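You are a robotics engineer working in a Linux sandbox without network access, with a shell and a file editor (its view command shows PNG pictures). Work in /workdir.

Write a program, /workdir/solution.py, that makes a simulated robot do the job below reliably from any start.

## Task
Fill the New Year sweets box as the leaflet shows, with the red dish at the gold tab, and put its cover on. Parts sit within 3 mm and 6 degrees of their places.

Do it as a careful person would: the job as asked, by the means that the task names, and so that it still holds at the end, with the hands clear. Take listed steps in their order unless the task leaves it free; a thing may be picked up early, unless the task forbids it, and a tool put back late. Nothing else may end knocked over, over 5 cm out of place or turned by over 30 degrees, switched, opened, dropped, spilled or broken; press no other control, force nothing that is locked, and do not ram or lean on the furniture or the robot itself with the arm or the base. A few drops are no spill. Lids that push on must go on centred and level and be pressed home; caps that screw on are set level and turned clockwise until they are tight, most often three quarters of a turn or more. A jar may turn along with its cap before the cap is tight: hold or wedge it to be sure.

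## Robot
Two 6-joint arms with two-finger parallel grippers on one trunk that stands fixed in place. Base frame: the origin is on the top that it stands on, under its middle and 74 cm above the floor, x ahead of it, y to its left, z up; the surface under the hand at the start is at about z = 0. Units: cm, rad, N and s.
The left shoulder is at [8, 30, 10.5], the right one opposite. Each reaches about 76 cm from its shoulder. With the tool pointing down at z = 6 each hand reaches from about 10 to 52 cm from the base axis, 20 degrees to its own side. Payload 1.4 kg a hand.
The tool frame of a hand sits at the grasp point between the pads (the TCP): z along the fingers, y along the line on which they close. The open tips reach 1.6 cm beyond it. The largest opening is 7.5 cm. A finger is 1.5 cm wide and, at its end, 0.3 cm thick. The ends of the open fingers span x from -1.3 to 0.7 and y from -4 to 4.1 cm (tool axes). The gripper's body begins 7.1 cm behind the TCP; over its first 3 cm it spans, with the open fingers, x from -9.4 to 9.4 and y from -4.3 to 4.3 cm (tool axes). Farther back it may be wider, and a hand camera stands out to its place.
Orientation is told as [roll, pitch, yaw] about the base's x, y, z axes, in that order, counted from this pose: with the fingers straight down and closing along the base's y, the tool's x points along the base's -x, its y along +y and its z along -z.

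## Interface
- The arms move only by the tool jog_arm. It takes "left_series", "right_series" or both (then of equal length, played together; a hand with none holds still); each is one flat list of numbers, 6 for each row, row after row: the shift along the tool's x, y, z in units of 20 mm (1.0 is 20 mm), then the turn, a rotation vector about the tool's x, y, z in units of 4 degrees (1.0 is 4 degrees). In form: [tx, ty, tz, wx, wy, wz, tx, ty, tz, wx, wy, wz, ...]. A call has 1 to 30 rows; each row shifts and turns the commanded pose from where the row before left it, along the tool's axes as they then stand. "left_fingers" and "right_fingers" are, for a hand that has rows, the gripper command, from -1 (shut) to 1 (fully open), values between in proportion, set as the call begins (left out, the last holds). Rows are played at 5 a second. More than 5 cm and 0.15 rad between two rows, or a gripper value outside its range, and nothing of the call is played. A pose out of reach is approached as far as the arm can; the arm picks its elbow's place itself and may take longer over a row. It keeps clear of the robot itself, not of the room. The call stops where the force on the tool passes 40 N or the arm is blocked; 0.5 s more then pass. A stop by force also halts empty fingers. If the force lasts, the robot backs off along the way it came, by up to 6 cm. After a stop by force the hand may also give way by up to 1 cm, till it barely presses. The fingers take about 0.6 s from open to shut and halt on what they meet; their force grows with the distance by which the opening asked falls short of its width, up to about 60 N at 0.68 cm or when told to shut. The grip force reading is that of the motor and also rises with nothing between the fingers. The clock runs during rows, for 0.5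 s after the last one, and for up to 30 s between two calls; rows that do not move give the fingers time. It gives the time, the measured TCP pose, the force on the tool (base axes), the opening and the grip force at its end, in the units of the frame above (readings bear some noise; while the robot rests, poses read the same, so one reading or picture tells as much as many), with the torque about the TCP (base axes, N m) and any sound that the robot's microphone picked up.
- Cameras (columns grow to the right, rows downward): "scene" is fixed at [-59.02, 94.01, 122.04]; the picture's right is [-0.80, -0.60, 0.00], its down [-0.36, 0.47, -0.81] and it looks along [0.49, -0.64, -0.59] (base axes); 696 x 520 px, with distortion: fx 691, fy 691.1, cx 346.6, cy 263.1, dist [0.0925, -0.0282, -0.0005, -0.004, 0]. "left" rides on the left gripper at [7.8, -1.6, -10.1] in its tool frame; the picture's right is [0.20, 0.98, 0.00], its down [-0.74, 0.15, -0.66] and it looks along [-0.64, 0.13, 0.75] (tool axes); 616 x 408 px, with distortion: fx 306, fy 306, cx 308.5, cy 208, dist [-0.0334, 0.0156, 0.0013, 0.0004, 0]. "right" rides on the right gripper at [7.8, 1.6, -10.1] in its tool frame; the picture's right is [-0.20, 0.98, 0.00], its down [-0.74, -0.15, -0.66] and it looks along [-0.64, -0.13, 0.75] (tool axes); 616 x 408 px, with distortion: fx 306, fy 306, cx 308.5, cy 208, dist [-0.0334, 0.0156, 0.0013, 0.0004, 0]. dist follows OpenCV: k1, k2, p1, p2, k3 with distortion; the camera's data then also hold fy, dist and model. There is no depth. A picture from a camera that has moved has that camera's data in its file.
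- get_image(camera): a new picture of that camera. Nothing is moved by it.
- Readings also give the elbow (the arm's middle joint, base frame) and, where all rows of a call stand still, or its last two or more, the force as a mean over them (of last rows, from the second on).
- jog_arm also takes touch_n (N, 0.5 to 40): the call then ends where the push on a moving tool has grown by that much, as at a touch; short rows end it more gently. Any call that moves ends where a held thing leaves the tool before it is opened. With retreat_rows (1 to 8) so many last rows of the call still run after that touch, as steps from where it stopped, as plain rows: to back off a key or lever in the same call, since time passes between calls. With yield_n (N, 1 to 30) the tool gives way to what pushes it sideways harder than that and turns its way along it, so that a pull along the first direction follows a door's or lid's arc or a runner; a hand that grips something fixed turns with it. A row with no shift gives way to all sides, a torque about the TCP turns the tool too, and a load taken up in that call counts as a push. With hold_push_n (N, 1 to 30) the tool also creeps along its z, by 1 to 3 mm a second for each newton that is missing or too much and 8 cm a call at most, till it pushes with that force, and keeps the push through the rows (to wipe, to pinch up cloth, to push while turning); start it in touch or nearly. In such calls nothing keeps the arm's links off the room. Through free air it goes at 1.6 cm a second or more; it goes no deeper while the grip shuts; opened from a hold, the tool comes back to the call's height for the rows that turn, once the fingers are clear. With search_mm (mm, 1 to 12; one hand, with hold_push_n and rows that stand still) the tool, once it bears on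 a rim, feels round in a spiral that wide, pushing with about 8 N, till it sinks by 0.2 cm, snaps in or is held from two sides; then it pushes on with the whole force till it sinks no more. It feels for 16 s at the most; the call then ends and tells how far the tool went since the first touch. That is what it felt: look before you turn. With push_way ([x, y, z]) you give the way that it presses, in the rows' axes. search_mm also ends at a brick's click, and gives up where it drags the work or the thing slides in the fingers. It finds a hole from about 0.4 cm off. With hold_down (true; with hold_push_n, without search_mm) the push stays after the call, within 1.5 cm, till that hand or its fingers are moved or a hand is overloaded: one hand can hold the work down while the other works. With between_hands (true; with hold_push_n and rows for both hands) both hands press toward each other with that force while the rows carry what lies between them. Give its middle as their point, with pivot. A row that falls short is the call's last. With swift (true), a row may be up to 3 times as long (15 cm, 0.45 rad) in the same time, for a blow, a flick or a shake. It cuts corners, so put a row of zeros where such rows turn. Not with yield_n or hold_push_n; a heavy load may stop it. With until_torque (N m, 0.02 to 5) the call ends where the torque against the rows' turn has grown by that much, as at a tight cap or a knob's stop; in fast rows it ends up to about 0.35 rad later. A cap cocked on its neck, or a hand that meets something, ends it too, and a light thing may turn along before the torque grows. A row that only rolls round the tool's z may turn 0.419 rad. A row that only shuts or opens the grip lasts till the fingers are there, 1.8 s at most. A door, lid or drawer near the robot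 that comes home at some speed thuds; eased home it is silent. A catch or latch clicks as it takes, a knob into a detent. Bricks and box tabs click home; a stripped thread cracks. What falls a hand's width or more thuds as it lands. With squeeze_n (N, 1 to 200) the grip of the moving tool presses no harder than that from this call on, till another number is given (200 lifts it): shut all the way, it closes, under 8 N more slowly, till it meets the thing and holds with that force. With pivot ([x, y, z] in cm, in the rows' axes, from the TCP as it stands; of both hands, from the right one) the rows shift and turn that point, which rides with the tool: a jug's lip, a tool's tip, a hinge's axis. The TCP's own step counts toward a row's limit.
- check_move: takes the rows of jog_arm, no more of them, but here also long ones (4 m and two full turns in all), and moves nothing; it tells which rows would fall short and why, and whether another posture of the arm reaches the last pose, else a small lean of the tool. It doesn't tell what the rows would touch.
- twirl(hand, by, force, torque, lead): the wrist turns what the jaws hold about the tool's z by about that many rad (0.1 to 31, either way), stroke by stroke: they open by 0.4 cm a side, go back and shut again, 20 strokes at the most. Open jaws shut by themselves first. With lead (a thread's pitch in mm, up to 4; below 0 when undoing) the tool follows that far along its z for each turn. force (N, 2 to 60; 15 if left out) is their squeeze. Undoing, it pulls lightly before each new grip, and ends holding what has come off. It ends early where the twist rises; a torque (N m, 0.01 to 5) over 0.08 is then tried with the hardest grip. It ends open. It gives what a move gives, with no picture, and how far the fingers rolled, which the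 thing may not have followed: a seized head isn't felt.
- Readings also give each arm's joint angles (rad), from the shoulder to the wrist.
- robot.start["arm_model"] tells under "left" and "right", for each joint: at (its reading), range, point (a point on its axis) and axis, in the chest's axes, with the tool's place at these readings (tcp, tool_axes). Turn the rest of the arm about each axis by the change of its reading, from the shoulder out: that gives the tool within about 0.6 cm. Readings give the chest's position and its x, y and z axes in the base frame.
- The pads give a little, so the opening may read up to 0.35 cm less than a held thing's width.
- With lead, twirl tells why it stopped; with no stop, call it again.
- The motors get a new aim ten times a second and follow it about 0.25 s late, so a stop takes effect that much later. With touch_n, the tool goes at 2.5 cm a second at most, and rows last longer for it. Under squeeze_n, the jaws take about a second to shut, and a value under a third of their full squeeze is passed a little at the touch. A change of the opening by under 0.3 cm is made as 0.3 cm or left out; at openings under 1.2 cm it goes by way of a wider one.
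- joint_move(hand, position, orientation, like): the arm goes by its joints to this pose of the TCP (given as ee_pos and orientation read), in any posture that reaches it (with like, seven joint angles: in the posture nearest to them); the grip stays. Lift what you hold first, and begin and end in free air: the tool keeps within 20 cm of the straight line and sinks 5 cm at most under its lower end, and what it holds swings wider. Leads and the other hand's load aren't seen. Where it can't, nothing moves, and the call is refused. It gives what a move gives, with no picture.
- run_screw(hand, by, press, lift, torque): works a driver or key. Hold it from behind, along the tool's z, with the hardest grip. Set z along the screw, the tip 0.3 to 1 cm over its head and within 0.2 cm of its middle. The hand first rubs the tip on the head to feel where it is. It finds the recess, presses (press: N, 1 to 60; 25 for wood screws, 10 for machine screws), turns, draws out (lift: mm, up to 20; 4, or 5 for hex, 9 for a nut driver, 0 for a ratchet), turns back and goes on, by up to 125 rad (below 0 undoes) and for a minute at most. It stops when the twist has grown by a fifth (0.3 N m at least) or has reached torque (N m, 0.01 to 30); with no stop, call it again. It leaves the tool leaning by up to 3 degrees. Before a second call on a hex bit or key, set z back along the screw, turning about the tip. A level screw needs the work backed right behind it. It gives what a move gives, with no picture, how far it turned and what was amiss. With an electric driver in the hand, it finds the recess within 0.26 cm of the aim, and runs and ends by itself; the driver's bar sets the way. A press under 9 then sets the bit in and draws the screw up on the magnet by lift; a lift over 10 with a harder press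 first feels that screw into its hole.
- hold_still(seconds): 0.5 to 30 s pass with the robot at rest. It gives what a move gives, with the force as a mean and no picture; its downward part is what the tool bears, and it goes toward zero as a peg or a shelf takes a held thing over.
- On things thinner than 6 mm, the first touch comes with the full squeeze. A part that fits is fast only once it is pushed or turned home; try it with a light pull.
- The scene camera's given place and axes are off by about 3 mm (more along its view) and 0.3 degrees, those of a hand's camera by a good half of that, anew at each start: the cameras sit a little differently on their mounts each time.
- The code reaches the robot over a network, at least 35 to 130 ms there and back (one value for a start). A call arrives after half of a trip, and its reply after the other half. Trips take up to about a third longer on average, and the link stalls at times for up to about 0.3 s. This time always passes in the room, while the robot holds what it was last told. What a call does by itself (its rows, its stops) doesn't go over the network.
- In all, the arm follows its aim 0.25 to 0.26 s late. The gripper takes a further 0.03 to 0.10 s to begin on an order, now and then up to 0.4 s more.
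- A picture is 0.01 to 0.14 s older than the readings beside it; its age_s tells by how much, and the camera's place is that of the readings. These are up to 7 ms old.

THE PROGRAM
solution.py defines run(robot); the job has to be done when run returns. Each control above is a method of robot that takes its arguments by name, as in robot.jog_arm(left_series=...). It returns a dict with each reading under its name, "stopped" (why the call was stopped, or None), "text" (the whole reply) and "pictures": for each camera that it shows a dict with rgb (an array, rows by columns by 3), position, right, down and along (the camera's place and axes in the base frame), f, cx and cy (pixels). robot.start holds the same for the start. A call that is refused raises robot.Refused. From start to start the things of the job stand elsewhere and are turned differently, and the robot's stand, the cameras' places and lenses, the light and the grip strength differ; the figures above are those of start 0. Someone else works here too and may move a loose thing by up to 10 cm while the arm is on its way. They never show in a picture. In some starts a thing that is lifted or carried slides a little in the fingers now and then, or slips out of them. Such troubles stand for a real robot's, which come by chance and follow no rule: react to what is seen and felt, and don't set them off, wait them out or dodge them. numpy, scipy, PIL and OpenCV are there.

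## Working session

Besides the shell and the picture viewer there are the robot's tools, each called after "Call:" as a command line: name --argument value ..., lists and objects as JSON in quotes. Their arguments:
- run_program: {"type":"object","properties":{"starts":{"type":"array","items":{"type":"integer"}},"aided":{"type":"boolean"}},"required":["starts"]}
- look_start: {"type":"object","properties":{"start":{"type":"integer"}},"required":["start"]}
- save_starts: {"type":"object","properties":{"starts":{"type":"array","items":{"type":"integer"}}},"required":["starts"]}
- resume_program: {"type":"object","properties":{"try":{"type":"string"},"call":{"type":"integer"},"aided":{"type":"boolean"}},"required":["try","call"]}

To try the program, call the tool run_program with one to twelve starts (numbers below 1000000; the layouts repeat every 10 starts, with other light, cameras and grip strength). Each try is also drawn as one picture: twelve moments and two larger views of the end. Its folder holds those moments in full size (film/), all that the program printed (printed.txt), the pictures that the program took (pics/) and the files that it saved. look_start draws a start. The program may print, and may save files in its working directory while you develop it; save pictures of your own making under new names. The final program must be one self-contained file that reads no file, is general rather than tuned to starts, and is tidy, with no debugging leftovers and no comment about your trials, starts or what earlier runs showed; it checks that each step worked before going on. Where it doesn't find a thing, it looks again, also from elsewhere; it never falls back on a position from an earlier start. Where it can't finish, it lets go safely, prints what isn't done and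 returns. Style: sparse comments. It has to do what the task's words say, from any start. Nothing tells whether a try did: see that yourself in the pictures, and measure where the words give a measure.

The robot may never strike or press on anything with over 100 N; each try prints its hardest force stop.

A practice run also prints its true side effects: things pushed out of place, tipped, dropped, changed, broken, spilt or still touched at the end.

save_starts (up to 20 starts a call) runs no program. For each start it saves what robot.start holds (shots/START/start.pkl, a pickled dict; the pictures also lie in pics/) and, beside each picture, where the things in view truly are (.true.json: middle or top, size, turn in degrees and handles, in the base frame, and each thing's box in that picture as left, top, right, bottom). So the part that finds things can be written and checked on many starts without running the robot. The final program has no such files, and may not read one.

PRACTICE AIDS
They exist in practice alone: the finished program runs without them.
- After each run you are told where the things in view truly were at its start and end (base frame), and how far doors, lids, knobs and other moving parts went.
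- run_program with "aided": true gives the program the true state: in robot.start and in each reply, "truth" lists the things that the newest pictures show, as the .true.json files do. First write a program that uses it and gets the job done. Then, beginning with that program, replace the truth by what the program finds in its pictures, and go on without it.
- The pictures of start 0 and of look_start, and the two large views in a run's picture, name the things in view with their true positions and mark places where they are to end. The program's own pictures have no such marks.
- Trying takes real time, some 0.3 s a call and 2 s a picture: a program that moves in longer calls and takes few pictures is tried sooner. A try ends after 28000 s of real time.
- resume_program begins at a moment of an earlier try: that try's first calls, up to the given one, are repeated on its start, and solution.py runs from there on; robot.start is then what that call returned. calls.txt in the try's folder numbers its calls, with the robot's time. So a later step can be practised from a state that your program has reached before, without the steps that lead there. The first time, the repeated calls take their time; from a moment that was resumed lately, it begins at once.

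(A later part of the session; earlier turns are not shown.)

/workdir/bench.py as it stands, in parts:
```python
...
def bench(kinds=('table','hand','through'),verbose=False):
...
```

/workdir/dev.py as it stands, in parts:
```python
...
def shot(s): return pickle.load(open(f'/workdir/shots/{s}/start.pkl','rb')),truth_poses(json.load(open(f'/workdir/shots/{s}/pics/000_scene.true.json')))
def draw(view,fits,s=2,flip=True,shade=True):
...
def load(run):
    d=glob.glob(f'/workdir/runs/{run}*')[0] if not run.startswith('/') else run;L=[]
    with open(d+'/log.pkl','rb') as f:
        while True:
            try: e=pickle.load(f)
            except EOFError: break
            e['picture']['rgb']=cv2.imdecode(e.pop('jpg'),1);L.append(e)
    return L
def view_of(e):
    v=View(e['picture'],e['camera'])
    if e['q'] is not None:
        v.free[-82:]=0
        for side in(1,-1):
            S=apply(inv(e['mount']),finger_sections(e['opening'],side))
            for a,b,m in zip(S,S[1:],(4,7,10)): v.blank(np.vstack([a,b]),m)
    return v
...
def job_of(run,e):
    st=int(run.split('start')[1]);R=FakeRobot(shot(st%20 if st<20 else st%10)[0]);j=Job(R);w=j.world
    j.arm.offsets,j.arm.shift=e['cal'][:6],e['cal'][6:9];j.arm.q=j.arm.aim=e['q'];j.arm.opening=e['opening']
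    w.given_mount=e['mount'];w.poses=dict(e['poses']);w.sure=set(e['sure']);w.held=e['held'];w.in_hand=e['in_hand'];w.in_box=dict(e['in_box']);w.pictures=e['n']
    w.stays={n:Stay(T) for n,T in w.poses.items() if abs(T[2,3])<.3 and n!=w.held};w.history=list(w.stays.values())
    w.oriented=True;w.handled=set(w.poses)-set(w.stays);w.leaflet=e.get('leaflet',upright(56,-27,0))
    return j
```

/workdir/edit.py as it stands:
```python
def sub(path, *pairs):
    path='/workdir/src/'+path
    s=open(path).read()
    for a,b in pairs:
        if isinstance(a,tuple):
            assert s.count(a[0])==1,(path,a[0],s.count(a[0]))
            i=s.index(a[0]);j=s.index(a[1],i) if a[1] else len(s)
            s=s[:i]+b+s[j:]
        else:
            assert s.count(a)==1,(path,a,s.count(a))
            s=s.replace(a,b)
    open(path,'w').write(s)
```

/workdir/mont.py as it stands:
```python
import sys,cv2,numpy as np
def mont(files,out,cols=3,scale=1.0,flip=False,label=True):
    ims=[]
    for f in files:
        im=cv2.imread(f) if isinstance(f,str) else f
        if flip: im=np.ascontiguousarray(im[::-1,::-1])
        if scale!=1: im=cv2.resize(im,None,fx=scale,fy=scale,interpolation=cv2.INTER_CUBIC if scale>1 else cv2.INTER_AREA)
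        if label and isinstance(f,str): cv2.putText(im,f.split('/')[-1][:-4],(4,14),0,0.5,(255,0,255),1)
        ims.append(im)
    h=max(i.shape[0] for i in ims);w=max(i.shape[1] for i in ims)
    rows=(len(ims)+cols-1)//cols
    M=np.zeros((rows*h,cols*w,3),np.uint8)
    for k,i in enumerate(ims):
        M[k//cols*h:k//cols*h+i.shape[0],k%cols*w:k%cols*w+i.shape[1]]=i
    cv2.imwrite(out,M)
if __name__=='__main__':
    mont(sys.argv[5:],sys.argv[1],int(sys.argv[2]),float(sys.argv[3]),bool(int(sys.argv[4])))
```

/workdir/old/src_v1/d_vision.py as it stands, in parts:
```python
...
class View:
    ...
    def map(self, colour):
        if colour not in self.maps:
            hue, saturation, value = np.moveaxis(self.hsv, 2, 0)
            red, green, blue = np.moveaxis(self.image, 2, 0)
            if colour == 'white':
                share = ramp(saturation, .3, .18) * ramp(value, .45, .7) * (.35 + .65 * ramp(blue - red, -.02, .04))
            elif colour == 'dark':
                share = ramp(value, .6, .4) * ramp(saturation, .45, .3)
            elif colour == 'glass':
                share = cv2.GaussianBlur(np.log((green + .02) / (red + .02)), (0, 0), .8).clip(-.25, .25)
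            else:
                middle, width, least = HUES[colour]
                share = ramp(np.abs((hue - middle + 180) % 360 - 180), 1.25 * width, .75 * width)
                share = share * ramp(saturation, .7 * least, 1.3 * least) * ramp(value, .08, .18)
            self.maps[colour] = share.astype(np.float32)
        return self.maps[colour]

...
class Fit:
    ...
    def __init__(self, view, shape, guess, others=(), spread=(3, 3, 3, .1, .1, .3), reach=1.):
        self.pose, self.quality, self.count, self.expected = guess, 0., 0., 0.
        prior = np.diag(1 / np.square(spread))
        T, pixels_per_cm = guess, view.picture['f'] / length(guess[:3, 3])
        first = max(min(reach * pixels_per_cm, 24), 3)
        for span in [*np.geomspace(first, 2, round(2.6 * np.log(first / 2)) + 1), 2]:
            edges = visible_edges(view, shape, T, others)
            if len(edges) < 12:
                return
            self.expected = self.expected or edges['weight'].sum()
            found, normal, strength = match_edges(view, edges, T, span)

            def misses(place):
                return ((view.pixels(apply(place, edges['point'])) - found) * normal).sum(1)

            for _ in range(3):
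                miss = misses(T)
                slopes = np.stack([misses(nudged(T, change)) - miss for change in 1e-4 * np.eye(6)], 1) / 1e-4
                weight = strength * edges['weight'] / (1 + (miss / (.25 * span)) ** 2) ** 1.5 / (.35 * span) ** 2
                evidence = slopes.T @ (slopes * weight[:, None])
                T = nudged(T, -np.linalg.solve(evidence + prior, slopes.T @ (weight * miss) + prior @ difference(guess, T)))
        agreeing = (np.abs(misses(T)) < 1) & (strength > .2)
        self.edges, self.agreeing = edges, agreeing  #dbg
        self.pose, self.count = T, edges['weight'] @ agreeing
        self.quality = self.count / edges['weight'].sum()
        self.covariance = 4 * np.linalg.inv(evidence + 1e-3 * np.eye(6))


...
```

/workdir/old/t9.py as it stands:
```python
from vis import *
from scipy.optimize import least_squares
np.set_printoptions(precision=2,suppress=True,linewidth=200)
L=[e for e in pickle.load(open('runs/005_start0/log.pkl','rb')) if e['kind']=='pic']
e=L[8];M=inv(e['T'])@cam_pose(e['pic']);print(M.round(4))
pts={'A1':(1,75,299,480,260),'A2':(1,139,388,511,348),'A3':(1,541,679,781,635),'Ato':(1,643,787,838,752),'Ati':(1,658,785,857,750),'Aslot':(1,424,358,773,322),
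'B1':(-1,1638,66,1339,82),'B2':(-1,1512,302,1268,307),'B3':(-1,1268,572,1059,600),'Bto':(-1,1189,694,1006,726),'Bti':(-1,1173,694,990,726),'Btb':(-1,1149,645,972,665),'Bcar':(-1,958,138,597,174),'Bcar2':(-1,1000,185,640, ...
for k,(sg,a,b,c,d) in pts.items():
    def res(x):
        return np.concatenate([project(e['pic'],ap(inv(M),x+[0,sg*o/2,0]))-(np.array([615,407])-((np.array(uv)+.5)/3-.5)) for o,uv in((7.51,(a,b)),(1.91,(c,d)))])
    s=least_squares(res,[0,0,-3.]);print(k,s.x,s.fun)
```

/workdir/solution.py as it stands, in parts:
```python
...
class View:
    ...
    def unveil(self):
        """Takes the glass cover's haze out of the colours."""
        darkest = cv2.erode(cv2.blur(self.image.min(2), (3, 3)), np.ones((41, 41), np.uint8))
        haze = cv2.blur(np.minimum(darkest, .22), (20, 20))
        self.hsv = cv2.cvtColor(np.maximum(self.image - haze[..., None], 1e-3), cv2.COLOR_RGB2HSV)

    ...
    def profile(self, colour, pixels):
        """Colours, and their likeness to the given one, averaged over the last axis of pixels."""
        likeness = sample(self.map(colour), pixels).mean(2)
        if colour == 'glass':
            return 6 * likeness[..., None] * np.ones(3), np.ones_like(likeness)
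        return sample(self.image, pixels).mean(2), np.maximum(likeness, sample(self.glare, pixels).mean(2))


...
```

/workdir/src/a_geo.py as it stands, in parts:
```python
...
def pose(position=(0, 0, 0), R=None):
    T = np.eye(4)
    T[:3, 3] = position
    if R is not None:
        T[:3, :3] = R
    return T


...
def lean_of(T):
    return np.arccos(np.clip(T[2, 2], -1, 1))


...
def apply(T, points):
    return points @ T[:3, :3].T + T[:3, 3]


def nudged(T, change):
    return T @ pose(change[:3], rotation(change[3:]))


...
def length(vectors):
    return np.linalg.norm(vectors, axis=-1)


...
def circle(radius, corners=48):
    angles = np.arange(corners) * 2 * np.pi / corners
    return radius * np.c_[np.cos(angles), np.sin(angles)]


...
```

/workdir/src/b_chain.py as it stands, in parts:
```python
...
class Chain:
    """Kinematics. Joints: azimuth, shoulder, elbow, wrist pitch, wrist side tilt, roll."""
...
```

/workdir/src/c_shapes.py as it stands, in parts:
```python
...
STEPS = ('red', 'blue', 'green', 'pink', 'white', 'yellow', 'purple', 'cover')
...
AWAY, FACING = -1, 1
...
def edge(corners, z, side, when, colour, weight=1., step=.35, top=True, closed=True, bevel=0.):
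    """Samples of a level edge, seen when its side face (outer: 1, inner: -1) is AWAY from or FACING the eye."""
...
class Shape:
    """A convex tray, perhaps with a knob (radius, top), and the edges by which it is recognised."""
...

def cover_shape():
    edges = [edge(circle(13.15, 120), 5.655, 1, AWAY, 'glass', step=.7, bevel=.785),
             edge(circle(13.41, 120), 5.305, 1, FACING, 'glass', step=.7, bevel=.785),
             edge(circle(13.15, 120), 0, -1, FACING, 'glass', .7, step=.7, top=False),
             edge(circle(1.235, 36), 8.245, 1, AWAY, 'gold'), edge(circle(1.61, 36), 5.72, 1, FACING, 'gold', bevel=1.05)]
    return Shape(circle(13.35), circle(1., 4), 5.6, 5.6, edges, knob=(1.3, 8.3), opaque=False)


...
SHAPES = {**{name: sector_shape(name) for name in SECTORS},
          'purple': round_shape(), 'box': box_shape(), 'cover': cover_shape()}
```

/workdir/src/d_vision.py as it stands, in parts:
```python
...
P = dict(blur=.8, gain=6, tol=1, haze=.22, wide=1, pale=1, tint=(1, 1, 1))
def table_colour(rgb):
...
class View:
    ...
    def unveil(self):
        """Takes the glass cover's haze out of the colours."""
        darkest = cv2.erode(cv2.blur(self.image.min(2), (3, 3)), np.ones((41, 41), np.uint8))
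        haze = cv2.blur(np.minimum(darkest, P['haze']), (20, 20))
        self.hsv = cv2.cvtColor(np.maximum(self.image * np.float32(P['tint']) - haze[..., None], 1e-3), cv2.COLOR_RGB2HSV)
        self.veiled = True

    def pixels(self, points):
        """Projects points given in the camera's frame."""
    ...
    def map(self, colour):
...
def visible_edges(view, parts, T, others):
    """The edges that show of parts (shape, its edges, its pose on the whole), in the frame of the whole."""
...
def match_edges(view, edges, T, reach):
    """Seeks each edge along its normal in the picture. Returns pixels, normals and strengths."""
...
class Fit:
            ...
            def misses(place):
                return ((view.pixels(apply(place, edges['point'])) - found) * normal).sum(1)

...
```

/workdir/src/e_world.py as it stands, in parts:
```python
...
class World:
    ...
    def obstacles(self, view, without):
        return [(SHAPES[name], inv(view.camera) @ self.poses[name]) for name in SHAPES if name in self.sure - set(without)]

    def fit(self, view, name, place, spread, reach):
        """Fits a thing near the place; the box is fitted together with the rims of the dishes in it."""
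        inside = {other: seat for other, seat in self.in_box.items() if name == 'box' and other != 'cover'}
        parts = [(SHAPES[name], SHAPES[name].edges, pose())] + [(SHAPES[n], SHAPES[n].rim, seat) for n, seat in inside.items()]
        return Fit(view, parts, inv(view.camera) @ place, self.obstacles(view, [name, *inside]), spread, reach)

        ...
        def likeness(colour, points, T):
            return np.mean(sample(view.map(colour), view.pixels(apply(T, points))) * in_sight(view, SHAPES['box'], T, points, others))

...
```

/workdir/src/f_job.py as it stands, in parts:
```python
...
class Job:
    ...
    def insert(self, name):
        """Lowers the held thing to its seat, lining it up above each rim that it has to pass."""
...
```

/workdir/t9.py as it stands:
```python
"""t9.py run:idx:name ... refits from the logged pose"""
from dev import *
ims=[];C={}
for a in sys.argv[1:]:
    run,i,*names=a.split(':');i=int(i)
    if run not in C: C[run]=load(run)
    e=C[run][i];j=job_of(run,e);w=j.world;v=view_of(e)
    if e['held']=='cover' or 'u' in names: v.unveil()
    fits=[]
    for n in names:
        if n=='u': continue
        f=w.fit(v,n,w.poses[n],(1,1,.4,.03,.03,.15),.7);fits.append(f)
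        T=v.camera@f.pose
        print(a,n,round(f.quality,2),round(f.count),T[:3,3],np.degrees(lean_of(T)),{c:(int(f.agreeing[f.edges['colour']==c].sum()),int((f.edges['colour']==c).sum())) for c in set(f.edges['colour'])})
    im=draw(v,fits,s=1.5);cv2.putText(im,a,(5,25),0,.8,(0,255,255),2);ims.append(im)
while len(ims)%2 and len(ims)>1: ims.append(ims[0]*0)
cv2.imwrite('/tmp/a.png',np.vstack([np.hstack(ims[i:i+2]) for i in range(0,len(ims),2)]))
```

View /tmp/a.png

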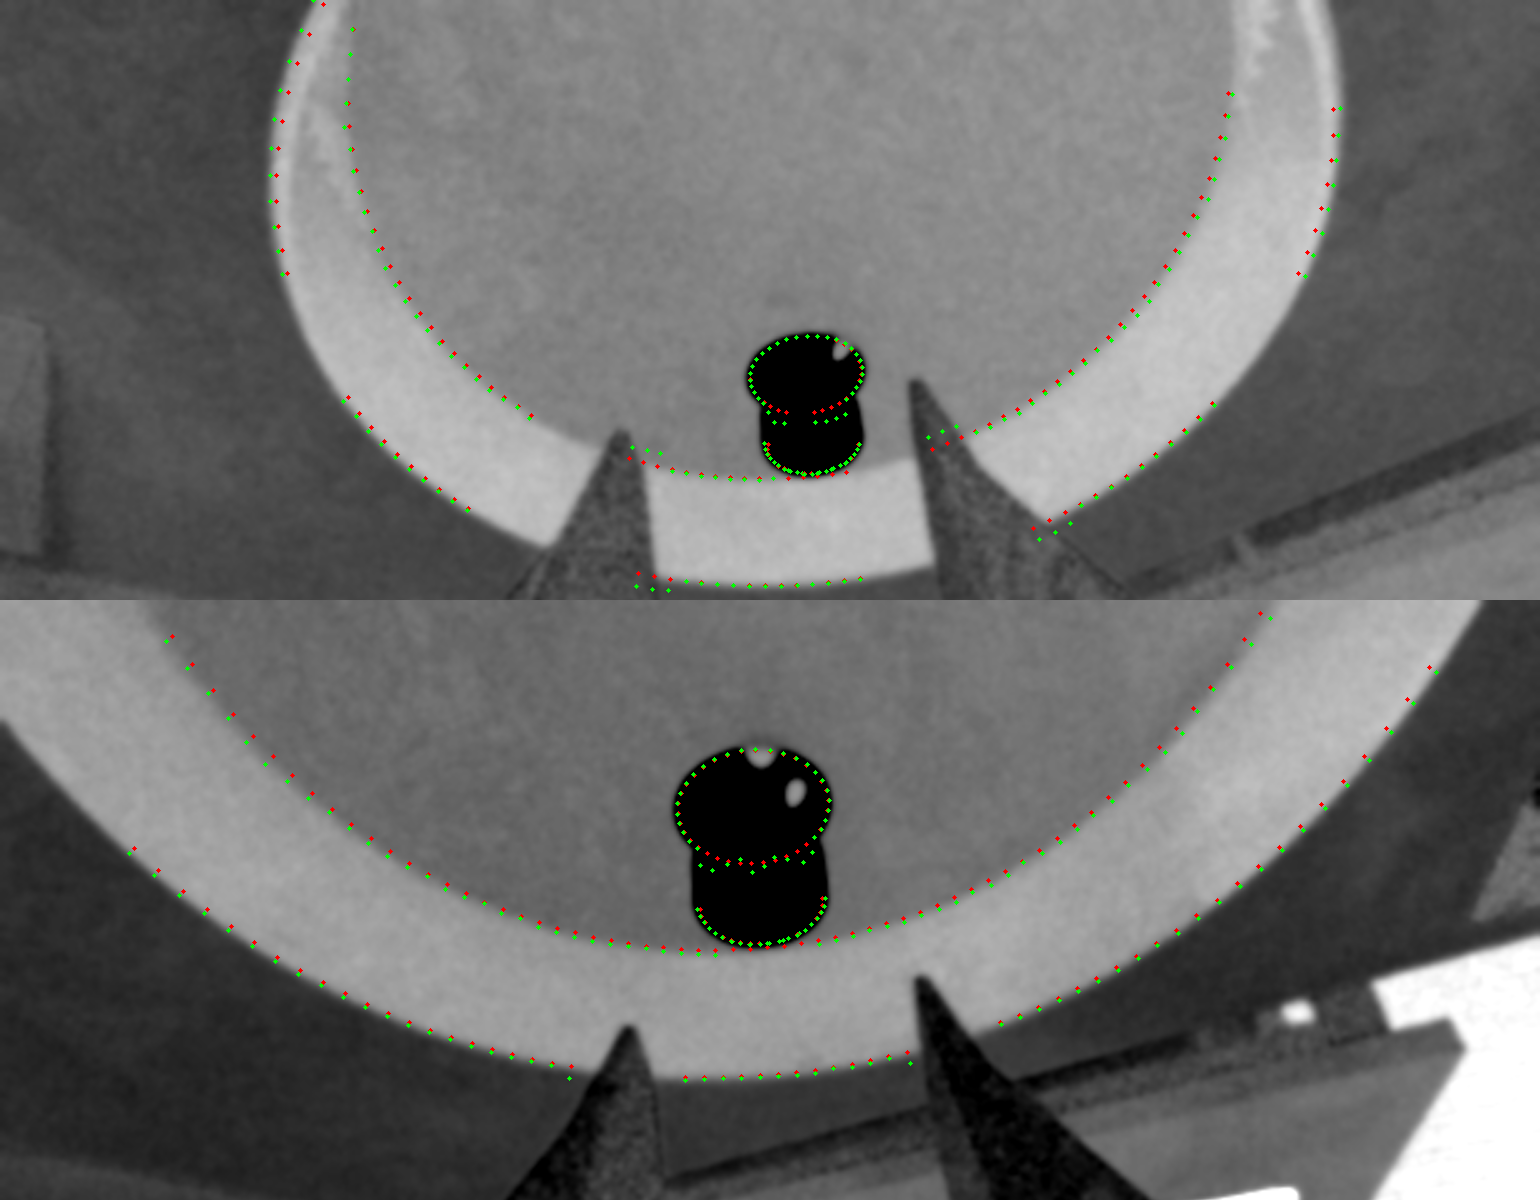

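```bash
cd /workdir; cat > ba6.py <<'EOF'
from bench import *
from scipy.optimize import least_squares
from scipy.sparse import lil_matrix
P.update(blur=1.,gain=10,tol=1.5)
G=np.array([[13.15,5.655],[13.41,5.305],[13.15,0],[1.235,8.245],[1.61,5.72]])
def shape(G):
    E=[edge(circle(G[0,0],120),G[0,1],1,AWAY,'glass',step=.7,bevel=.785),edge(circle(G[1,0],120),G[1,1],1,FACING,'glass',step=.7,bevel=.785),
       edge(circle(G[2,0],120),G[2,1],-1,FACING,'glass',.7,step=.7,top=False),edge(circle(G[3,0],36),G[3,1],1,AWAY,'gold'),edge(circle(G[4,0],36),G[4,1],1,FACING,'gold',bevel=.6)]
    return Shape(circle(13.35), circle(1., 4), 5.6, 5.6, E, knob=(1.3, 8.3), opaque=False)
V=[]
for kind,run,i,e in B:
    if kind=='through' or (run[4:],i) in (('start28',8),('start28',9),('start27',9)): continue
    w=job_of(run,e).world;v=view_of(e)
    if kind=='hand' and length((e['poses']['cover']-e['poses']['box'])[:2,3])<14: continue
    SHAPES['cover']=shape(G);f=w.fit(v,'cover',w.poses['cover'],(1,1,.4,.03,.03,.15),.7)
    V.append([v,w,f.pose,kind])
print(len(V))
for it in range(4):
    S=shape(G);D=[]
    for v,w,T,kind in V:
        E=visible_edges(v,[(S,S.edges,pose())],T,w.obstacles(v,['cover']))
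        found,normal,s=match_edges(v,E,T,8 if it<2 else 5);k=s>.5
        ring=np.abs(E['point'][:,2][:,None]-G[:,1]).argmin(1);d=E['point'][:,:2]/length(E['point'][:,:2])[:,None]
        D.append((found[k],normal[k],ring[k],d[k]))
    def res(x):
        g=x[:10].reshape(5,2);out=[]
        for j,((v,w,T,kind),(found,normal,ring,d)) in enumerate(zip(V,D)):
            Tj=nudged(T,np.r_[x[10+5*j:15+5*j],0]);p=np.c_[d*g[ring,:1],g[ring,1]]
            out.append(((v.pixels(apply(Tj,p))-found)*normal).sum(1))
        out.append([(g[1,0]-13.4)*100,(g[2,1])*100])
        return np.concatenate(out)
    x0=np.r_[G.ravel(),np.zeros(5*len(V))];n=[len(d[0]) for d in D];J=lil_matrix((sum(n)+2,len(x0)));J[:,:10]=1;o=0
    for j,c in enumerate(n): J[o:o+c,10+5*j:15+5*j]=1;o+=c
    r=least_squares(res,x0,jac_sparsity=J,loss='cauchy',f_scale=1.,x_scale='jac',max_nfev=25)
    G=r.x[:10].reshape(5,2)
    for j,t in enumerate(V): t[2]=nudged(t[2],np.r_[r.x[10+5*j:15+5*j],0])
    ring=np.concatenate([d[2] for d in D]);m=r.fun[:-2]
    print(np.round(G,3).tolist(),[(round(np.median(m[ring==k]),2),round(np.percentile(np.abs(m[ring==k]),70),2)) for k in range(5)])
    W=[t[0].camera@t[2] for t in V if t[3]=='table'];print(' z',np.percentile([T[2,3] for T in W],[10,50,90]),'lean',np.degrees(np.percentile([lean_of(T) for T in W],[10,50,90])))
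EOF
time OMP_NUM_THREADS=1 python3 ba6.py
```

```text
60
[[13.244, 5.628], [13.49, 5.282], [13.265, -0.019], [1.248, 8.224], [1.605, 5.732]] [(np.float64(-0.04), np.float64(0.41)), (np.float64(0.0), np.float64(0.42)), (np.float64(-0.04), np.float64(0.82)), (np.float64(-0.03), np.float64(0.25)), (np.float64(0.01), np.float64(0.22))]
 z [0.04 0.22 0.35] lean [0.59 0.85 1.34]
[[13.242, 5.631], [13.486, 5.282], [13.282, -0.028], [1.251, 8.222], [1.605, 5.733]] [(np.float64(-0.06), np.float64(0.42)), (np.float64(0.01), np.float64(0.4)), (np.float64(-0.04), np.float64(0.82)), (np.float64(-0.03), np.float64(0.26)), (np.float64(-0.0), np.float64(0.21))]
 z [0.04 0.22 0.35] lean [0.58 0.83 1.32]
[[13.238, 5.634], [13.482, 5.287], [13.29, -0.036], [1.251, 8.222], [1.605, 5.732]] [(np.float64(-0.06), np.float64(0.42)), (np.float64(0.0), np.float64(0.4)), (np.float64(-0.05), np.float64(0.78)), (np.float64(-0.04), np.float64(0.26)), (np.float64(-0.0), np.float64(0.2))]
 z [0.04 0.22 0.35] lean [0.59 0.82 1.33]
[[13.235, 5.636], [13.48, 5.289], [13.293, -0.04], [1.252, 8.222], [1.605, 5.733]] [(np.float64(-0.06), np.float64(0.43)), (np.float64(-0.0), np.float64(0.4)), (np.float64(-0.04), np.float64(0.79)), (np.float64(-0.04), np.float64(0.26)), (np.float64(-0.0), np.float64(0.2))]
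 z [0.04 0.22 0.35] lean [0.59 0.84 1.34]
real	0m13.762s
user	0m13.063s
sys	0m0.669s
```

```bash
cd /workdir; cat > /tmp/e.py <<'EOF'
import sys; sys.path.insert(0,'/workdir')
from edit import sub
sub('c_shapes.py',(("def cover_shape():","    return Shape(circle(13.35)"),'''def cover_shape():
    edges = [edge(circle(13.235, 120), 5.635, 1, AWAY, 'glass', step=.7, bevel=.785),
             edge(circle(13.48, 120), 5.29, 1, FACING, 'glass', step=.7, bevel=.785),
             edge(circle(13.29, 120), -.03, -1, FACING, 'glass', .7, step=.7, top=False),
             edge(circle(1.25, 36), 8.22, 1, AWAY, 'gold'), edge(circle(1.605, 36), 5.73, 1, FACING, 'gold', bevel=.6)]
'''))
EOF
python3 /tmp/e.py; cat > tune.py <<'EOF'
import bench,cv2,dev
cv2.setNumThreads(1)
P=dev.P;P0=dict(P)
for kinds,ch in [(('table','hand'),c) for c in ({},dict(blur=1,gain=10,tol=1.5),dict(blur=1.3,gain=12,tol=1.5),dict(blur=1.3,gain=9,tol=1.8))]+[(('through',),c) for c in (dict(tint=(1.03,1,1),pale=.75),dict(tint=(1.05,1,1),pale=.75),dict(tint=(1.04,1,.97),pale=.75),dict(tint=(1.03,1,1),pale=.75,wide=1.3,haze=.3),dict(tint=(1.04,1,.98),pale=1,wide=1.3,haze=.3))]:
    P.update(P0);P.update(ch);print(ch);bench.bench(kinds,True)
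EOF
OMP_NUM_THREADS=1 python3 tune.py
```

```text
{}
table 50 q pct [0.09 0.58 0.82 0.86] false [0.03 0.16] {'glass': 0.75, 'gold': 0.92}
[('start28', 8, 0.09), ('start28', 9, 0.09), ('start30', 9, 0.52), ('start26', 10, 0.66), ('start28', 94, 0.74), ('start33', 10, 0.77), ('start24', 63, 0.77), ('start26', 78, 0.79)]
hand 65 q pct [0.25 0.55 0.62 0.7 ] false [0.07 0.29] {'glass': 0.64, 'gold': 0.8}
[('start33', 102, 0.25), ('start33', 105, 0.42), ('start34', 89, 0.54), ('start28', 88, 0.55), ('start34', 88, 0.56), ('start28', 89, 0.58), ('start22', 84, 0.59), ('start33', 103, 0.6)]
{'blur': 1, 'gain': 10, 'tol': 1.5}
table 50 q pct [0.13 0.82 0.91 0.93] false [0.05 0.21] {'glass': 0.88, 'gold': 0.92}
[('start28', 8, 0.13), ('start28', 9, 0.14), ('start26', 10, 0.8), ('start26', 78, 0.84), ('start27', 9, 0.85), ('start26', 76, 0.88), ('start24', 8, 0.89), ('start26', 11, 0.9)]
hand 65 q pct [0.53 0.64 0.69 0.74] false [0.1  0.41] {'glass': 0.72, 'gold': 0.8}
[('start33', 102, 0.53), ('start33', 105, 0.61), ('start28', 89, 0.63), ('start24', 69, 0.64), ('start34', 89, 0.64), ('start28', 88, 0.64), ('start24', 68, 0.64), ('start22', 83, 0.65)]
{'blur': 1.3, 'gain': 12, 'tol': 1.5}
table 50 q pct [0.13 0.82 0.91 0.93] false [0.05 0.2 ] {'glass': 0.88, 'gold': 0.92}
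[('start28', 8, 0.13), ('start28', 9, 0.14), ('start26', 78, 0.82), ('start33', 120, 0.83), ('start26', 10, 0.85), ('start26', 76, 0.86), ('start24', 9, 0.88), ('start32', 86, 0.89)]
hand 65 q pct [0.54 0.61 0.68 0.74] false [0.09 0.41] {'glass': 0.72, 'gold': 0.8}
[('start33', 105, 0.54), ('start33', 102, 0.55), ('start28', 88, 0.59), ('start28', 89, 0.61), ('start24', 69, 0.63), ('start24', 68, 0.64), ('start34', 88, 0.64), ('start34', 89, 0.64)]
{'blur': 1.3, 'gain': 9, 'tol': 1.8}
table 50 q pct [0.12 0.84 0.92 0.94] false [0.05 0.21] {'glass': 0.89, 'gold': 0.92}
[('start28', 9, 0.12), ('start28', 8, 0.17), ('start26', 78, 0.83), ('start26', 10, 0.84), ('start26', 76, 0.88), ('start30', 9, 0.89), ('start26', 74, 0.9), ('start33', 10, 0.91)]
hand 65 q pct [0.47 0.63 0.7  0.76] false [0.1  0.36] {'glass': 0.74, 'gold': 0.8}
[('start33', 102, 0.47), ('start33', 105, 0.59), ('start28', 89, 0.63), ('start28', 88, 0.63), ('start24', 68, 0.64), ('start34', 89, 0.65), ('start24', 69, 0.65), ('start34', 88, 0.66)]
{'tint': (1.03, 1, 1), 'pale': 0.75}
through 56 q pct [0.42 0.45 0.52 0.72] false [0.03 0.06] {'white': 0.76, 'green': 0.8, 'pink': 0.7, 'blue': 0.76, 'purple': 0.76, 'yellow': 0.44, 'gold': 0.43, 'red': 0.73, 'box': 0.0}
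[('start33', 111, 0.42), ('start33', 102, 0.43), ('start30', 101, 0.43), ('start33', 108, 0.45), ('start33', 105, 0.46), ('start31', 80, 0.46), ('start30', 95, 0.49), ('start30', 93, 0.5)]
{'tint': (1.05, 1, 1), 'pale': 0.75}
through 56 q pct [0.41 0.45 0.54 0.72] false [0.03 0.05] {'white': 0.76, 'green': 0.8, 'pink': 0.74, 'blue': 0.77, 'purple': 0.76, 'yellow': 0.45, 'gold': 0.42, 'red': 0.74, 'box': 1.0}
[('start33', 111, 0.41), ('start33', 102, 0.43), ('start30', 101, 0.44), ('start33', 108, 0.46), ('start33', 105, 0.47), ('start31', 80, 0.47), ('start30', 93, 0.5), ('start30', 97, 0.51)]
{'tint': (1.04, 1, 0.97), 'pale': 0.75}
through 56 q pct [0.42 0.46 0.54 0.73] false [0.03 0.05] {'white': 0.76, 'green': 0.81, 'pink': 0.76, 'blue': 0.77, 'purple': 0.76, 'yellow': 0.45, 'gold': 0.44, 'red': 0.77, 'box': 1.0}
[('start33', 111, 0.42), ('start30', 101, 0.44), ('start33', 102, 0.45), ('start33', 108, 0.46), ('start33', 105, 0.47), ('start31', 80, 0.48), ('start30', 93, 0.5), ('start30', 97, 0.51)]
{'tint': (1.03, 1, 1), 'pale': 0.75, 'wide': 1.3, 'haze': 0.3}
through 56 q pct [0.4  0.45 0.53 0.71] false [0.04 0.06] {'white': 0.76, 'green': 0.83, 'pink': 0.74, 'blue': 0.73, 'purple': 0.76, 'yellow': 0.45, 'gold': 0.45, 'red': 0.77, 'box': 1.0}
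[('start33', 111, 0.4), ('start33', 102, 0.42), ('start30', 101, 0.43), ('start31', 80, 0.46), ('start33', 105, 0.46), ('start33', 108, 0.47), ('start30', 93, 0.49), ('start30', 95, 0.49)]
{'tint': (1.04, 1, 0.98), 'pale': 1, 'wide': 1.3, 'haze': 0.3}
through 56 q pct [0.41 0.45 0.53 0.72] false [0.04 0.06] {'white': 0.77, 'green': 0.82, 'pink': 0.75, 'blue': 0.78, 'purple': 0.76, 'yellow': 0.38, 'gold': 0.43, 'red': 0.77, 'box': 1.0}
[('start33', 111, 0.41), ('start33', 102, 0.42), ('start30', 101, 0.43), ('start33', 108, 0.46), ('start33', 105, 0.46), ('start31', 80, 0.47), ('start30', 95, 0.5), ('start30', 97, 0.5)]
```

```bash
cd /workdir; python3 -c "
from dev import *
s,T=shot(0);c=Chain(s,'right');print(c.points,c.limits)
for k in range(20):
    s,T=shot(k);b=Chain(s,'right').points[0][:2];print(k,b,T['box'][:2,3],round(length(T['box'][:2,3]-b),1),round(length(T['cover'][:2,3]-b),1))
"; grep "^cal" runs/018*/debug.txt
```

```text
[[  5.99 -29.99   6.42]
 [  7.03 -31.7   10.51]
 [  7.41 -32.32  36.9 ]
 [ 20.54 -53.86  36.52]
 [ 22.6  -57.25  29.13]
 [ 20.52 -53.89  25.59]] [[-2.58  3.02]
 [-1.54  2.06]
 [ 0.03  3.05]
 [-1.54  1.54]
 [ 0.03  3.11]
 [-2.06  2.06]]
0 [  5.99 -29.99] [ 29.9  -20.95] 25.6 47.6
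1 [  6.   -30.01] [ 27.8  -24.23] 22.6 59.4
2 [  6.   -30.01] [ 27.1 -24.2] 21.9 50.2
3 [  5.99 -29.99] [ 30.   -21.47] 25.5 52.2
4 [  6.01 -30.02] [ 29.73 -24.8 ] 24.3 52.4
5 [  6.   -30.02] [ 30.   -24.94] 24.5 51.9
6 [  6. -30.] [ 28.8  -20.51] 24.7 56.4
7 [  6.01 -30.  ] [ 31.2  -24.32] 25.8 50.9
8 [  5.99 -30.  ] [ 26.08 -23.6 ] 21.1 58.3
9 [  6. -30.] [ 28.4  -21.38] 24.0 52.6
10 [  6.01 -29.99] [ 29.9  -20.95] 25.5 47.5
11 [  6.   -30.02] [ 27.8  -24.23] 22.6 59.5
12 [  5.99 -30.  ] [ 27.1 -24.2] 21.9 50.2
13 [  6.01 -30.01] [ 30.   -21.47] 25.5 52.2
14 [  6.   -29.99] [ 29.73 -24.8 ] 24.3 52.3
15 [  6.02 -30.  ] [ 30.   -24.94] 24.5 51.9
16 [  6.   -29.97] [ 28.8  -20.51] 24.7 56.4
17 [  6.   -30.01] [ 31.2  -24.32] 25.8 51.0
18 [  6.   -29.99] [ 26.08 -23.6 ] 21.1 58.3
19 [  6.   -29.99] [ 28.4  -21.38] 24.0 52.6
runs/018_start28/debug.txt:cal [-0.65  0.62 -4.93  2.95 -1.15  0.39] [-0.75 -1.05 -1.59] [-0.12 -0.03 -0.05] [0.01 0.13 0.16]
runs/018_start29/debug.txt:cal [ 0.39  0.34 -5.46  5.95  0.4  -2.61] [ 0.09  1.16 -1.97] [ 0.05 -0.21 -0.2 ] [-0.09  0.21  0.15]
runs/018_start30/debug.txt:cal [-0.03 -0.61  0.26  4.77 -0.7  -2.98] [ 0.52  0.73 -0.23] [-0.04  0.07  0.02] [ 0.02 -0.08 -0.06]
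runs/018_start31/debug.txt:cal [ 0.54  0.2  -6.55  5.28  0.49  1.63] [-0.81  1.   -2.34] [-0.02 -0.09 -0.11] [ 0.16 -0.01  0.  ]
runs/018_start32/debug.txt:cal [-0.12  0.21 -2.8   3.55 -0.97  1.33] [ 0.19  0.62 -0.79] [-0.18 -0.13 -0.15] [0.26 0.06 0.12]
runs/018_start33/debug.txt:cal [-0.53 -0.24 -1.62  0.11 -1.49  1.82] [-1.07  0.61 -0.22] [-0.13 -0.09 -0.12] [0.08 0.01 0.06]
runs/018_start34/debug.txt:cal [-0.09  0.25 -1.71  3.23 -0.23 -0.48] [ 0.94  0.16 -0.37] [-0.06  0.07  0.06] [-0.02  0.1   0.11]
runs/018_start35/debug.txt:cal [-1.12  0.59 -4.7   4.12 -2.86  2.02] [-0.44 -0.02 -1.69] [-0.04  0.04  0.01] [0.12 0.   0.02]
```

View /workdir/runs/018_start34/film.png

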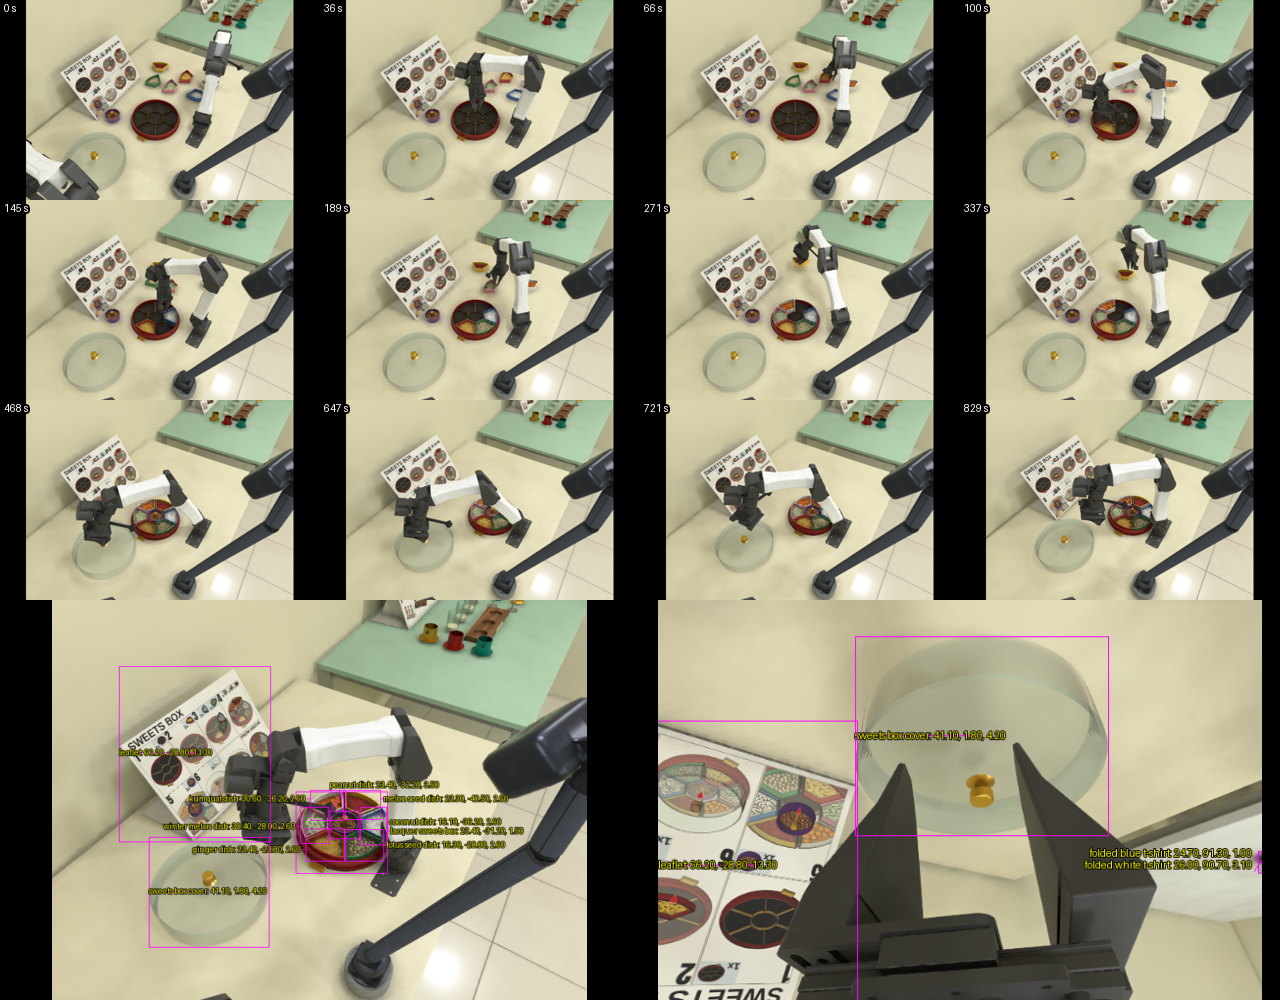

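```bash
cd /workdir; cp /tmp/d_vision.bak src/d_vision.py; cat > /tmp/e.py <<'EOF'
import sys; sys.path.insert(0,'/workdir')
from edit import sub
sub('d_vision.py',
("(0, 0), .8).clip(-.25, .25)","(0, 0), 1.1).clip(-.25, .25)"),
("return 6 * likeness[..., None]","return 10 * likeness[..., None]"),
("agreeing = (np.abs(misses(T)) < 1) & (strength > .2)","agreeing = (np.abs(misses(T)) < np.where(edges['colour'] == 'glass', 1.5, 1)) & (strength > .2)"),
('''"""Takes the glass cover's haze out of the colours."""''','''"""Takes the glass cover's haze and tint out of the colours."""'''),
("        self.hsv = cv2.cvtColor(np.maximum(self.image - haze[..., None], 1e-3), cv2.COLOR_RGB2HSV)",
"        clear = np.maximum(self.image * np.float32([1.04, 1, .97]) - haze[..., None], 1e-3)\n        self.hsv = cv2.cvtColor(clear, cv2.COLOR_RGB2HSV) * np.float32([1, 1.3, 1])"),
)
EOF
python3 /tmp/e.py; OMP_NUM_THREADS=1 python3 bench.py; cat > q1.py <<'EOF'
from dev import *
import os
for d in sorted(glob.glob('runs/'+sys.argv[1]+'_*')):
    L=load(os.path.basename(d));H={};O={}
    for e in L:
        for n,(P,q,c,x) in e['fits'].items(): (H if n==e.get('held') else O).setdefault(n,[]).append(q)
    clip=np.mean([(e['picture']['rgb'].max(2)>=250).mean() for e in L[3:40]])
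    print(d[5:],f'clip {clip:.2f}','held:',' '.join(f'{n[:3]} {min(H[n]):.2f}/{np.median(H[n]):.2f}' for n in STEPS if n in H),'| free:',' '.join(f'{n[:3]} {np.median(O[n]):.2f}' for n in SHAPES if n in O))
EOF
python3 q1.py '01[68]'
```

```text
table 50 q pct [0.13 0.82 0.91 0.93] false [0.05 0.2 ] {'glass': 0.88, 'gold': 0.92}
[('start28', 9, 0.13), ('start28', 8, 0.15), ('start26', 10, 0.81), ('start26', 78, 0.84), ('start27', 9, 0.88), ('start24', 9, 0.89), ('start29', 78, 0.9), ('start26', 76, 0.91)]
hand 65 q pct [0.51 0.61 0.71 0.76] false [0.1  0.43] {'glass': 0.71, 'gold': 0.87}
[('start22', 83, 0.51), ('start33', 102, 0.54), ('start33', 105, 0.6), ('start28', 89, 0.61), ('start28', 88, 0.61), ('start32', 90, 0.63), ('start34', 89, 0.64), ('start35', 81, 0.67)]
through 56 q pct [0.41 0.45 0.54 0.73] false [0.03 0.05] {'pink': 0.76, 'white': 0.76, 'blue': 0.77, 'purple': 0.76, 'green': 0.81, 'yellow': 0.45, 'gold': 0.44, 'red': 0.77, 'box': 1.0}
[('start33', 111, 0.41), ('start30', 101, 0.44), ('start33', 102, 0.44), ('start33', 108, 0.45), ('start33', 105, 0.47), ('start31', 80, 0.48), ('start30', 93, 0.5), ('start30', 97, 0.51)]
016_start20 clip 0.03 held: red 0.79/0.82 blu 0.86/0.88 gre 0.61/0.79 pin 0.88/0.89 whi 0.74/0.87 yel 0.79/0.95 pur 0.77/0.80 cov 0.61/0.71 | free: red 0.77 gre 0.76 blu 0.80 yel 0.71 whi 0.82 pin 0.65 pur 0.76 box 0.81 cov 0.71
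016_start22 clip 0.02 held: red 0.81/0.90 blu 0.85/0.94 gre 0.65/0.75 pin 0.83/0.87 whi 0.61/0.86 yel 0.63/0.84 pur 0.79/0.79 cov 0.59/0.70 | free: red 0.82 gre 0.71 blu 0.88 yel 0.75 whi 0.85 pin 0.75 pur 0.72 box 0.76 cov 0.66
016_start24 clip 0.03 held: red 0.82/0.87 blu 0.82/0.95 gre 0.73/0.75 pin 0.82/0.89 whi 0.78/0.89 yel 0.61/0.65 pur 0.75/0.80 cov 0.59/0.64 | free: red 0.83 gre 0.73 blu 0.81 yel 0.79 whi 0.86 pin 0.77 pur 0.80 box 0.79 cov 0.69
016_start26 clip 0.00 held: red 0.84/0.87 blu 0.70/0.99 gre 0.73/0.79 pin 0.84/0.91 whi 0.71/0.88 yel 0.66/0.87 pur 0.77/0.80 cov 0.41/0.45 | free: red 0.84 gre 0.79 blu 0.87 yel 0.78 whi 0.85 pin 0.77 pur 0.80 box 0.78 cov 0.71
016_start27 clip 0.00 held: red 0.83/0.89 blu 0.82/0.87 gre 0.65/0.76 pin 0.86/0.90 whi 0.79/0.88 yel 0.88/0.90 pur 0.78/0.78 cov 0.65/0.72 | free: red 0.89 gre 0.80 blu 0.95 yel 0.81 whi 0.84 pin 0.86 pur 0.74 box 0.78 cov 0.69
018_start28 clip 0.00 held: red 0.76/0.86 blu 0.75/0.88 gre 0.66/0.76 pin 0.82/0.85 whi 0.69/0.82 yel 0.55/0.84 pur 0.76/0.80 cov 0.58/0.71 | free: red 0.81 gre 0.75 blu 0.76 yel 0.69 whi 0.82 pin 0.68 pur 0.64 box 0.74 cov 0.72
018_start29 clip 0.00 held: red 0.80/0.85 blu 0.86/0.98 gre 0.70/0.73 pin 0.78/0.87 whi 0.78/0.88 yel 0.88/0.91 pur 0.76/0.81 cov 0.66/0.85 | free: red 0.74 gre 0.77 blu 0.92 yel 0.81 whi 0.82 pin 0.78 pur 0.72 box 0.81 cov 0.66
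018_start30 clip 0.00 held: red 0.76/0.81 blu 0.85/0.92 gre 0.62/0.78 pin 0.81/0.87 whi 0.78/0.87 yel 0.75/0.84 pur 0.75/0.84 cov 0.56/0.70 | free: red 0.80 gre 0.70 blu 0.90 yel 0.74 whi 0.87 pin 0.68 pur 0.74 box 0.65 cov 0.74
018_start31 clip 0.01 held: red 0.81/0.85 blu 0.84/0.91 gre 0.65/0.72 pin 0.85/0.90 whi 0.75/0.85 yel 0.70/0.79 pur 0.77/0.80 cov 0.65/0.85 | free: red 0.78 gre 0.75 blu 0.92 yel 0.77 whi 0.90 pin 0.83 pur 0.88 box 0.68 cov 0.71
018_start32 clip 0.00 held: red 0.79/0.87 blu 0.81/0.92 gre 0.68/0.78 pin 0.84/0.87 whi 0.66/0.80 yel 0.57/0.93 pur 0.76/0.81 cov 0.67/0.77 | free: red 0.80 gre 0.62 blu 0.87 yel 0.68 whi 0.87 pin 0.71 pur 0.80 box 0.77 cov 0.78
018_start33 clip 0.21 held: red 0.73/0.78 blu 0.77/0.98 gre 0.72/0.82 pin 0.47/0.62 whi 0.65/0.68 yel 0.48/0.78 pur 0.76/0.78 cov 0.48/0.84 | free: red 0.82 gre 0.91 blu 0.88 yel 0.72 whi 0.79 pin 0.74 pur 0.71 box 0.65 cov 0.75
018_start34 clip 0.00 held: red 0.78/0.84 blu 0.81/0.83 gre 0.69/0.75 pin 0.80/0.85 whi 0.87/0.90 yel 0.54/0.63 pur 0.80/0.86 cov 0.64/0.80 | free: red 0.81 gre 0.64 blu 0.78 yel 0.77 whi 0.84 pin 0.72 pur 0.65 box 0.70 cov 0.70
018_start35 clip 0.08 held: red 0.79/0.84 blu 0.84/0.90 gre 0.58/0.74 pin 0.87/0.88 whi 0.72/0.88 yel 0.50/0.96 pur 0.74/0.79 cov 0.66/0.72 | free: red 0.78 gre 0.76 blu 0.94 yel 0.77 whi 0.90 pin 0.72 pur 0.76 box 0.75 cov 0.83
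```

```bash
cd /workdir; cat > q2.py <<'EOF'
from dev import *
import os
for d in sorted(glob.glob('runs/'+sys.argv[1]+'_*')):
    L=load(os.path.basename(d))
    print(d[5:],[(i,n,round(float(q),2)) for i,e in enumerate(L) for n,(P,q,c,x) in e['fits'].items() if n==e.get('held') and n!='cover' and q<float(sys.argv[2])])
EOF
python3 q2.py 018 .58; python3 t9.py 018_start33:42:pink 018_start33:54:pink 018_start34:68:yellow 018_start35:67:yellow
```

```text
018_start28 [(61, 'yellow', 0.55)]
018_start29 []
018_start30 []
018_start31 []
018_start32 [(68, 'yellow', 0.57)]
018_start33 [(37, 'pink', 0.47), (42, 'pink', 0.5), (43, 'pink', 0.5), (49, 'pink', 0.51), (54, 'pink', 0.56), (79, 'yellow', 0.48)]
018_start34 [(50, 'yellow', 0.57), (62, 'yellow', 0.57), (65, 'yellow', 0.54)]
018_start35 [(55, 'yellow', 0.51), (56, 'yellow', 0.5)]
018_start33:42:pink pink 0.49 60 [ 32.13 -10.08   4.26] 3.3416002972684407 {np.str_('pink'): (70, 186)}
018_start33:54:pink pink 0.54 59 [10.17  7.67  3.18] 1.3662069064449696 {np.str_('pink'): (75, 162)}
018_start34:68:yellow yellow 0.82 103 [ 43.79 -59.     0.05] 0.37901108821390944 {np.str_('yellow'): (150, 185)}
018_start35:67:yellow yellow 0.97 101 [ 37.94 -24.07   0.93] 1.27242026453193 {np.str_('yellow'): (146, 150)}
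```

```bash
cd /workdir; cat > t13.py <<'EOF'
from dev import *
ims=[];C={}
for a in sys.argv[1:]:
    run,i,n=a.split(':');i=int(i)
    if run not in C: C[run]=load(run)
    e=C[run][i];j=job_of(run,e);w=j.world;v=view_of(e)
    f=w.fit(v,n,w.poses[n],(.3,.3,.3,.04,.04,.04),.4);print(a,f.quality,table_colour(v.picture['rgb']))
    px=v.pixels(apply(f.pose,f.edges['point']));c=np.clip(np.median(px,0).astype(int),[170,120],[616-170,408-120])
    s=2.6;im=draw(v,[f],s=s,flip=False,shade=False);m=cv2.cvtColor(cv2.resize((v.map(n)*255).astype(np.uint8),None,fx=s,fy=s),cv2.COLOR_GRAY2BGR)
    y,x=int((c[1]-120)*s),int((c[0]-170)*s)
    ims.append(np.hstack([t[y:y+620,x:x+880][::-1,::-1] for t in (im,m)]))
cv2.imwrite('/tmp/a.png',np.vstack(ims))
EOF
python3 t13.py 018_start33:42:pink 018_start35:55:yellow 018_start34:62:yellow
```

```text
018_start33:42:pink 0.4855305466237942 [237.4  229.   194.24]
018_start35:55:yellow 0.48294434470377007 [222.55 211.   174.26]
018_start34:62:yellow 0.5550978372811536 [177.41 174.   145.16]
```

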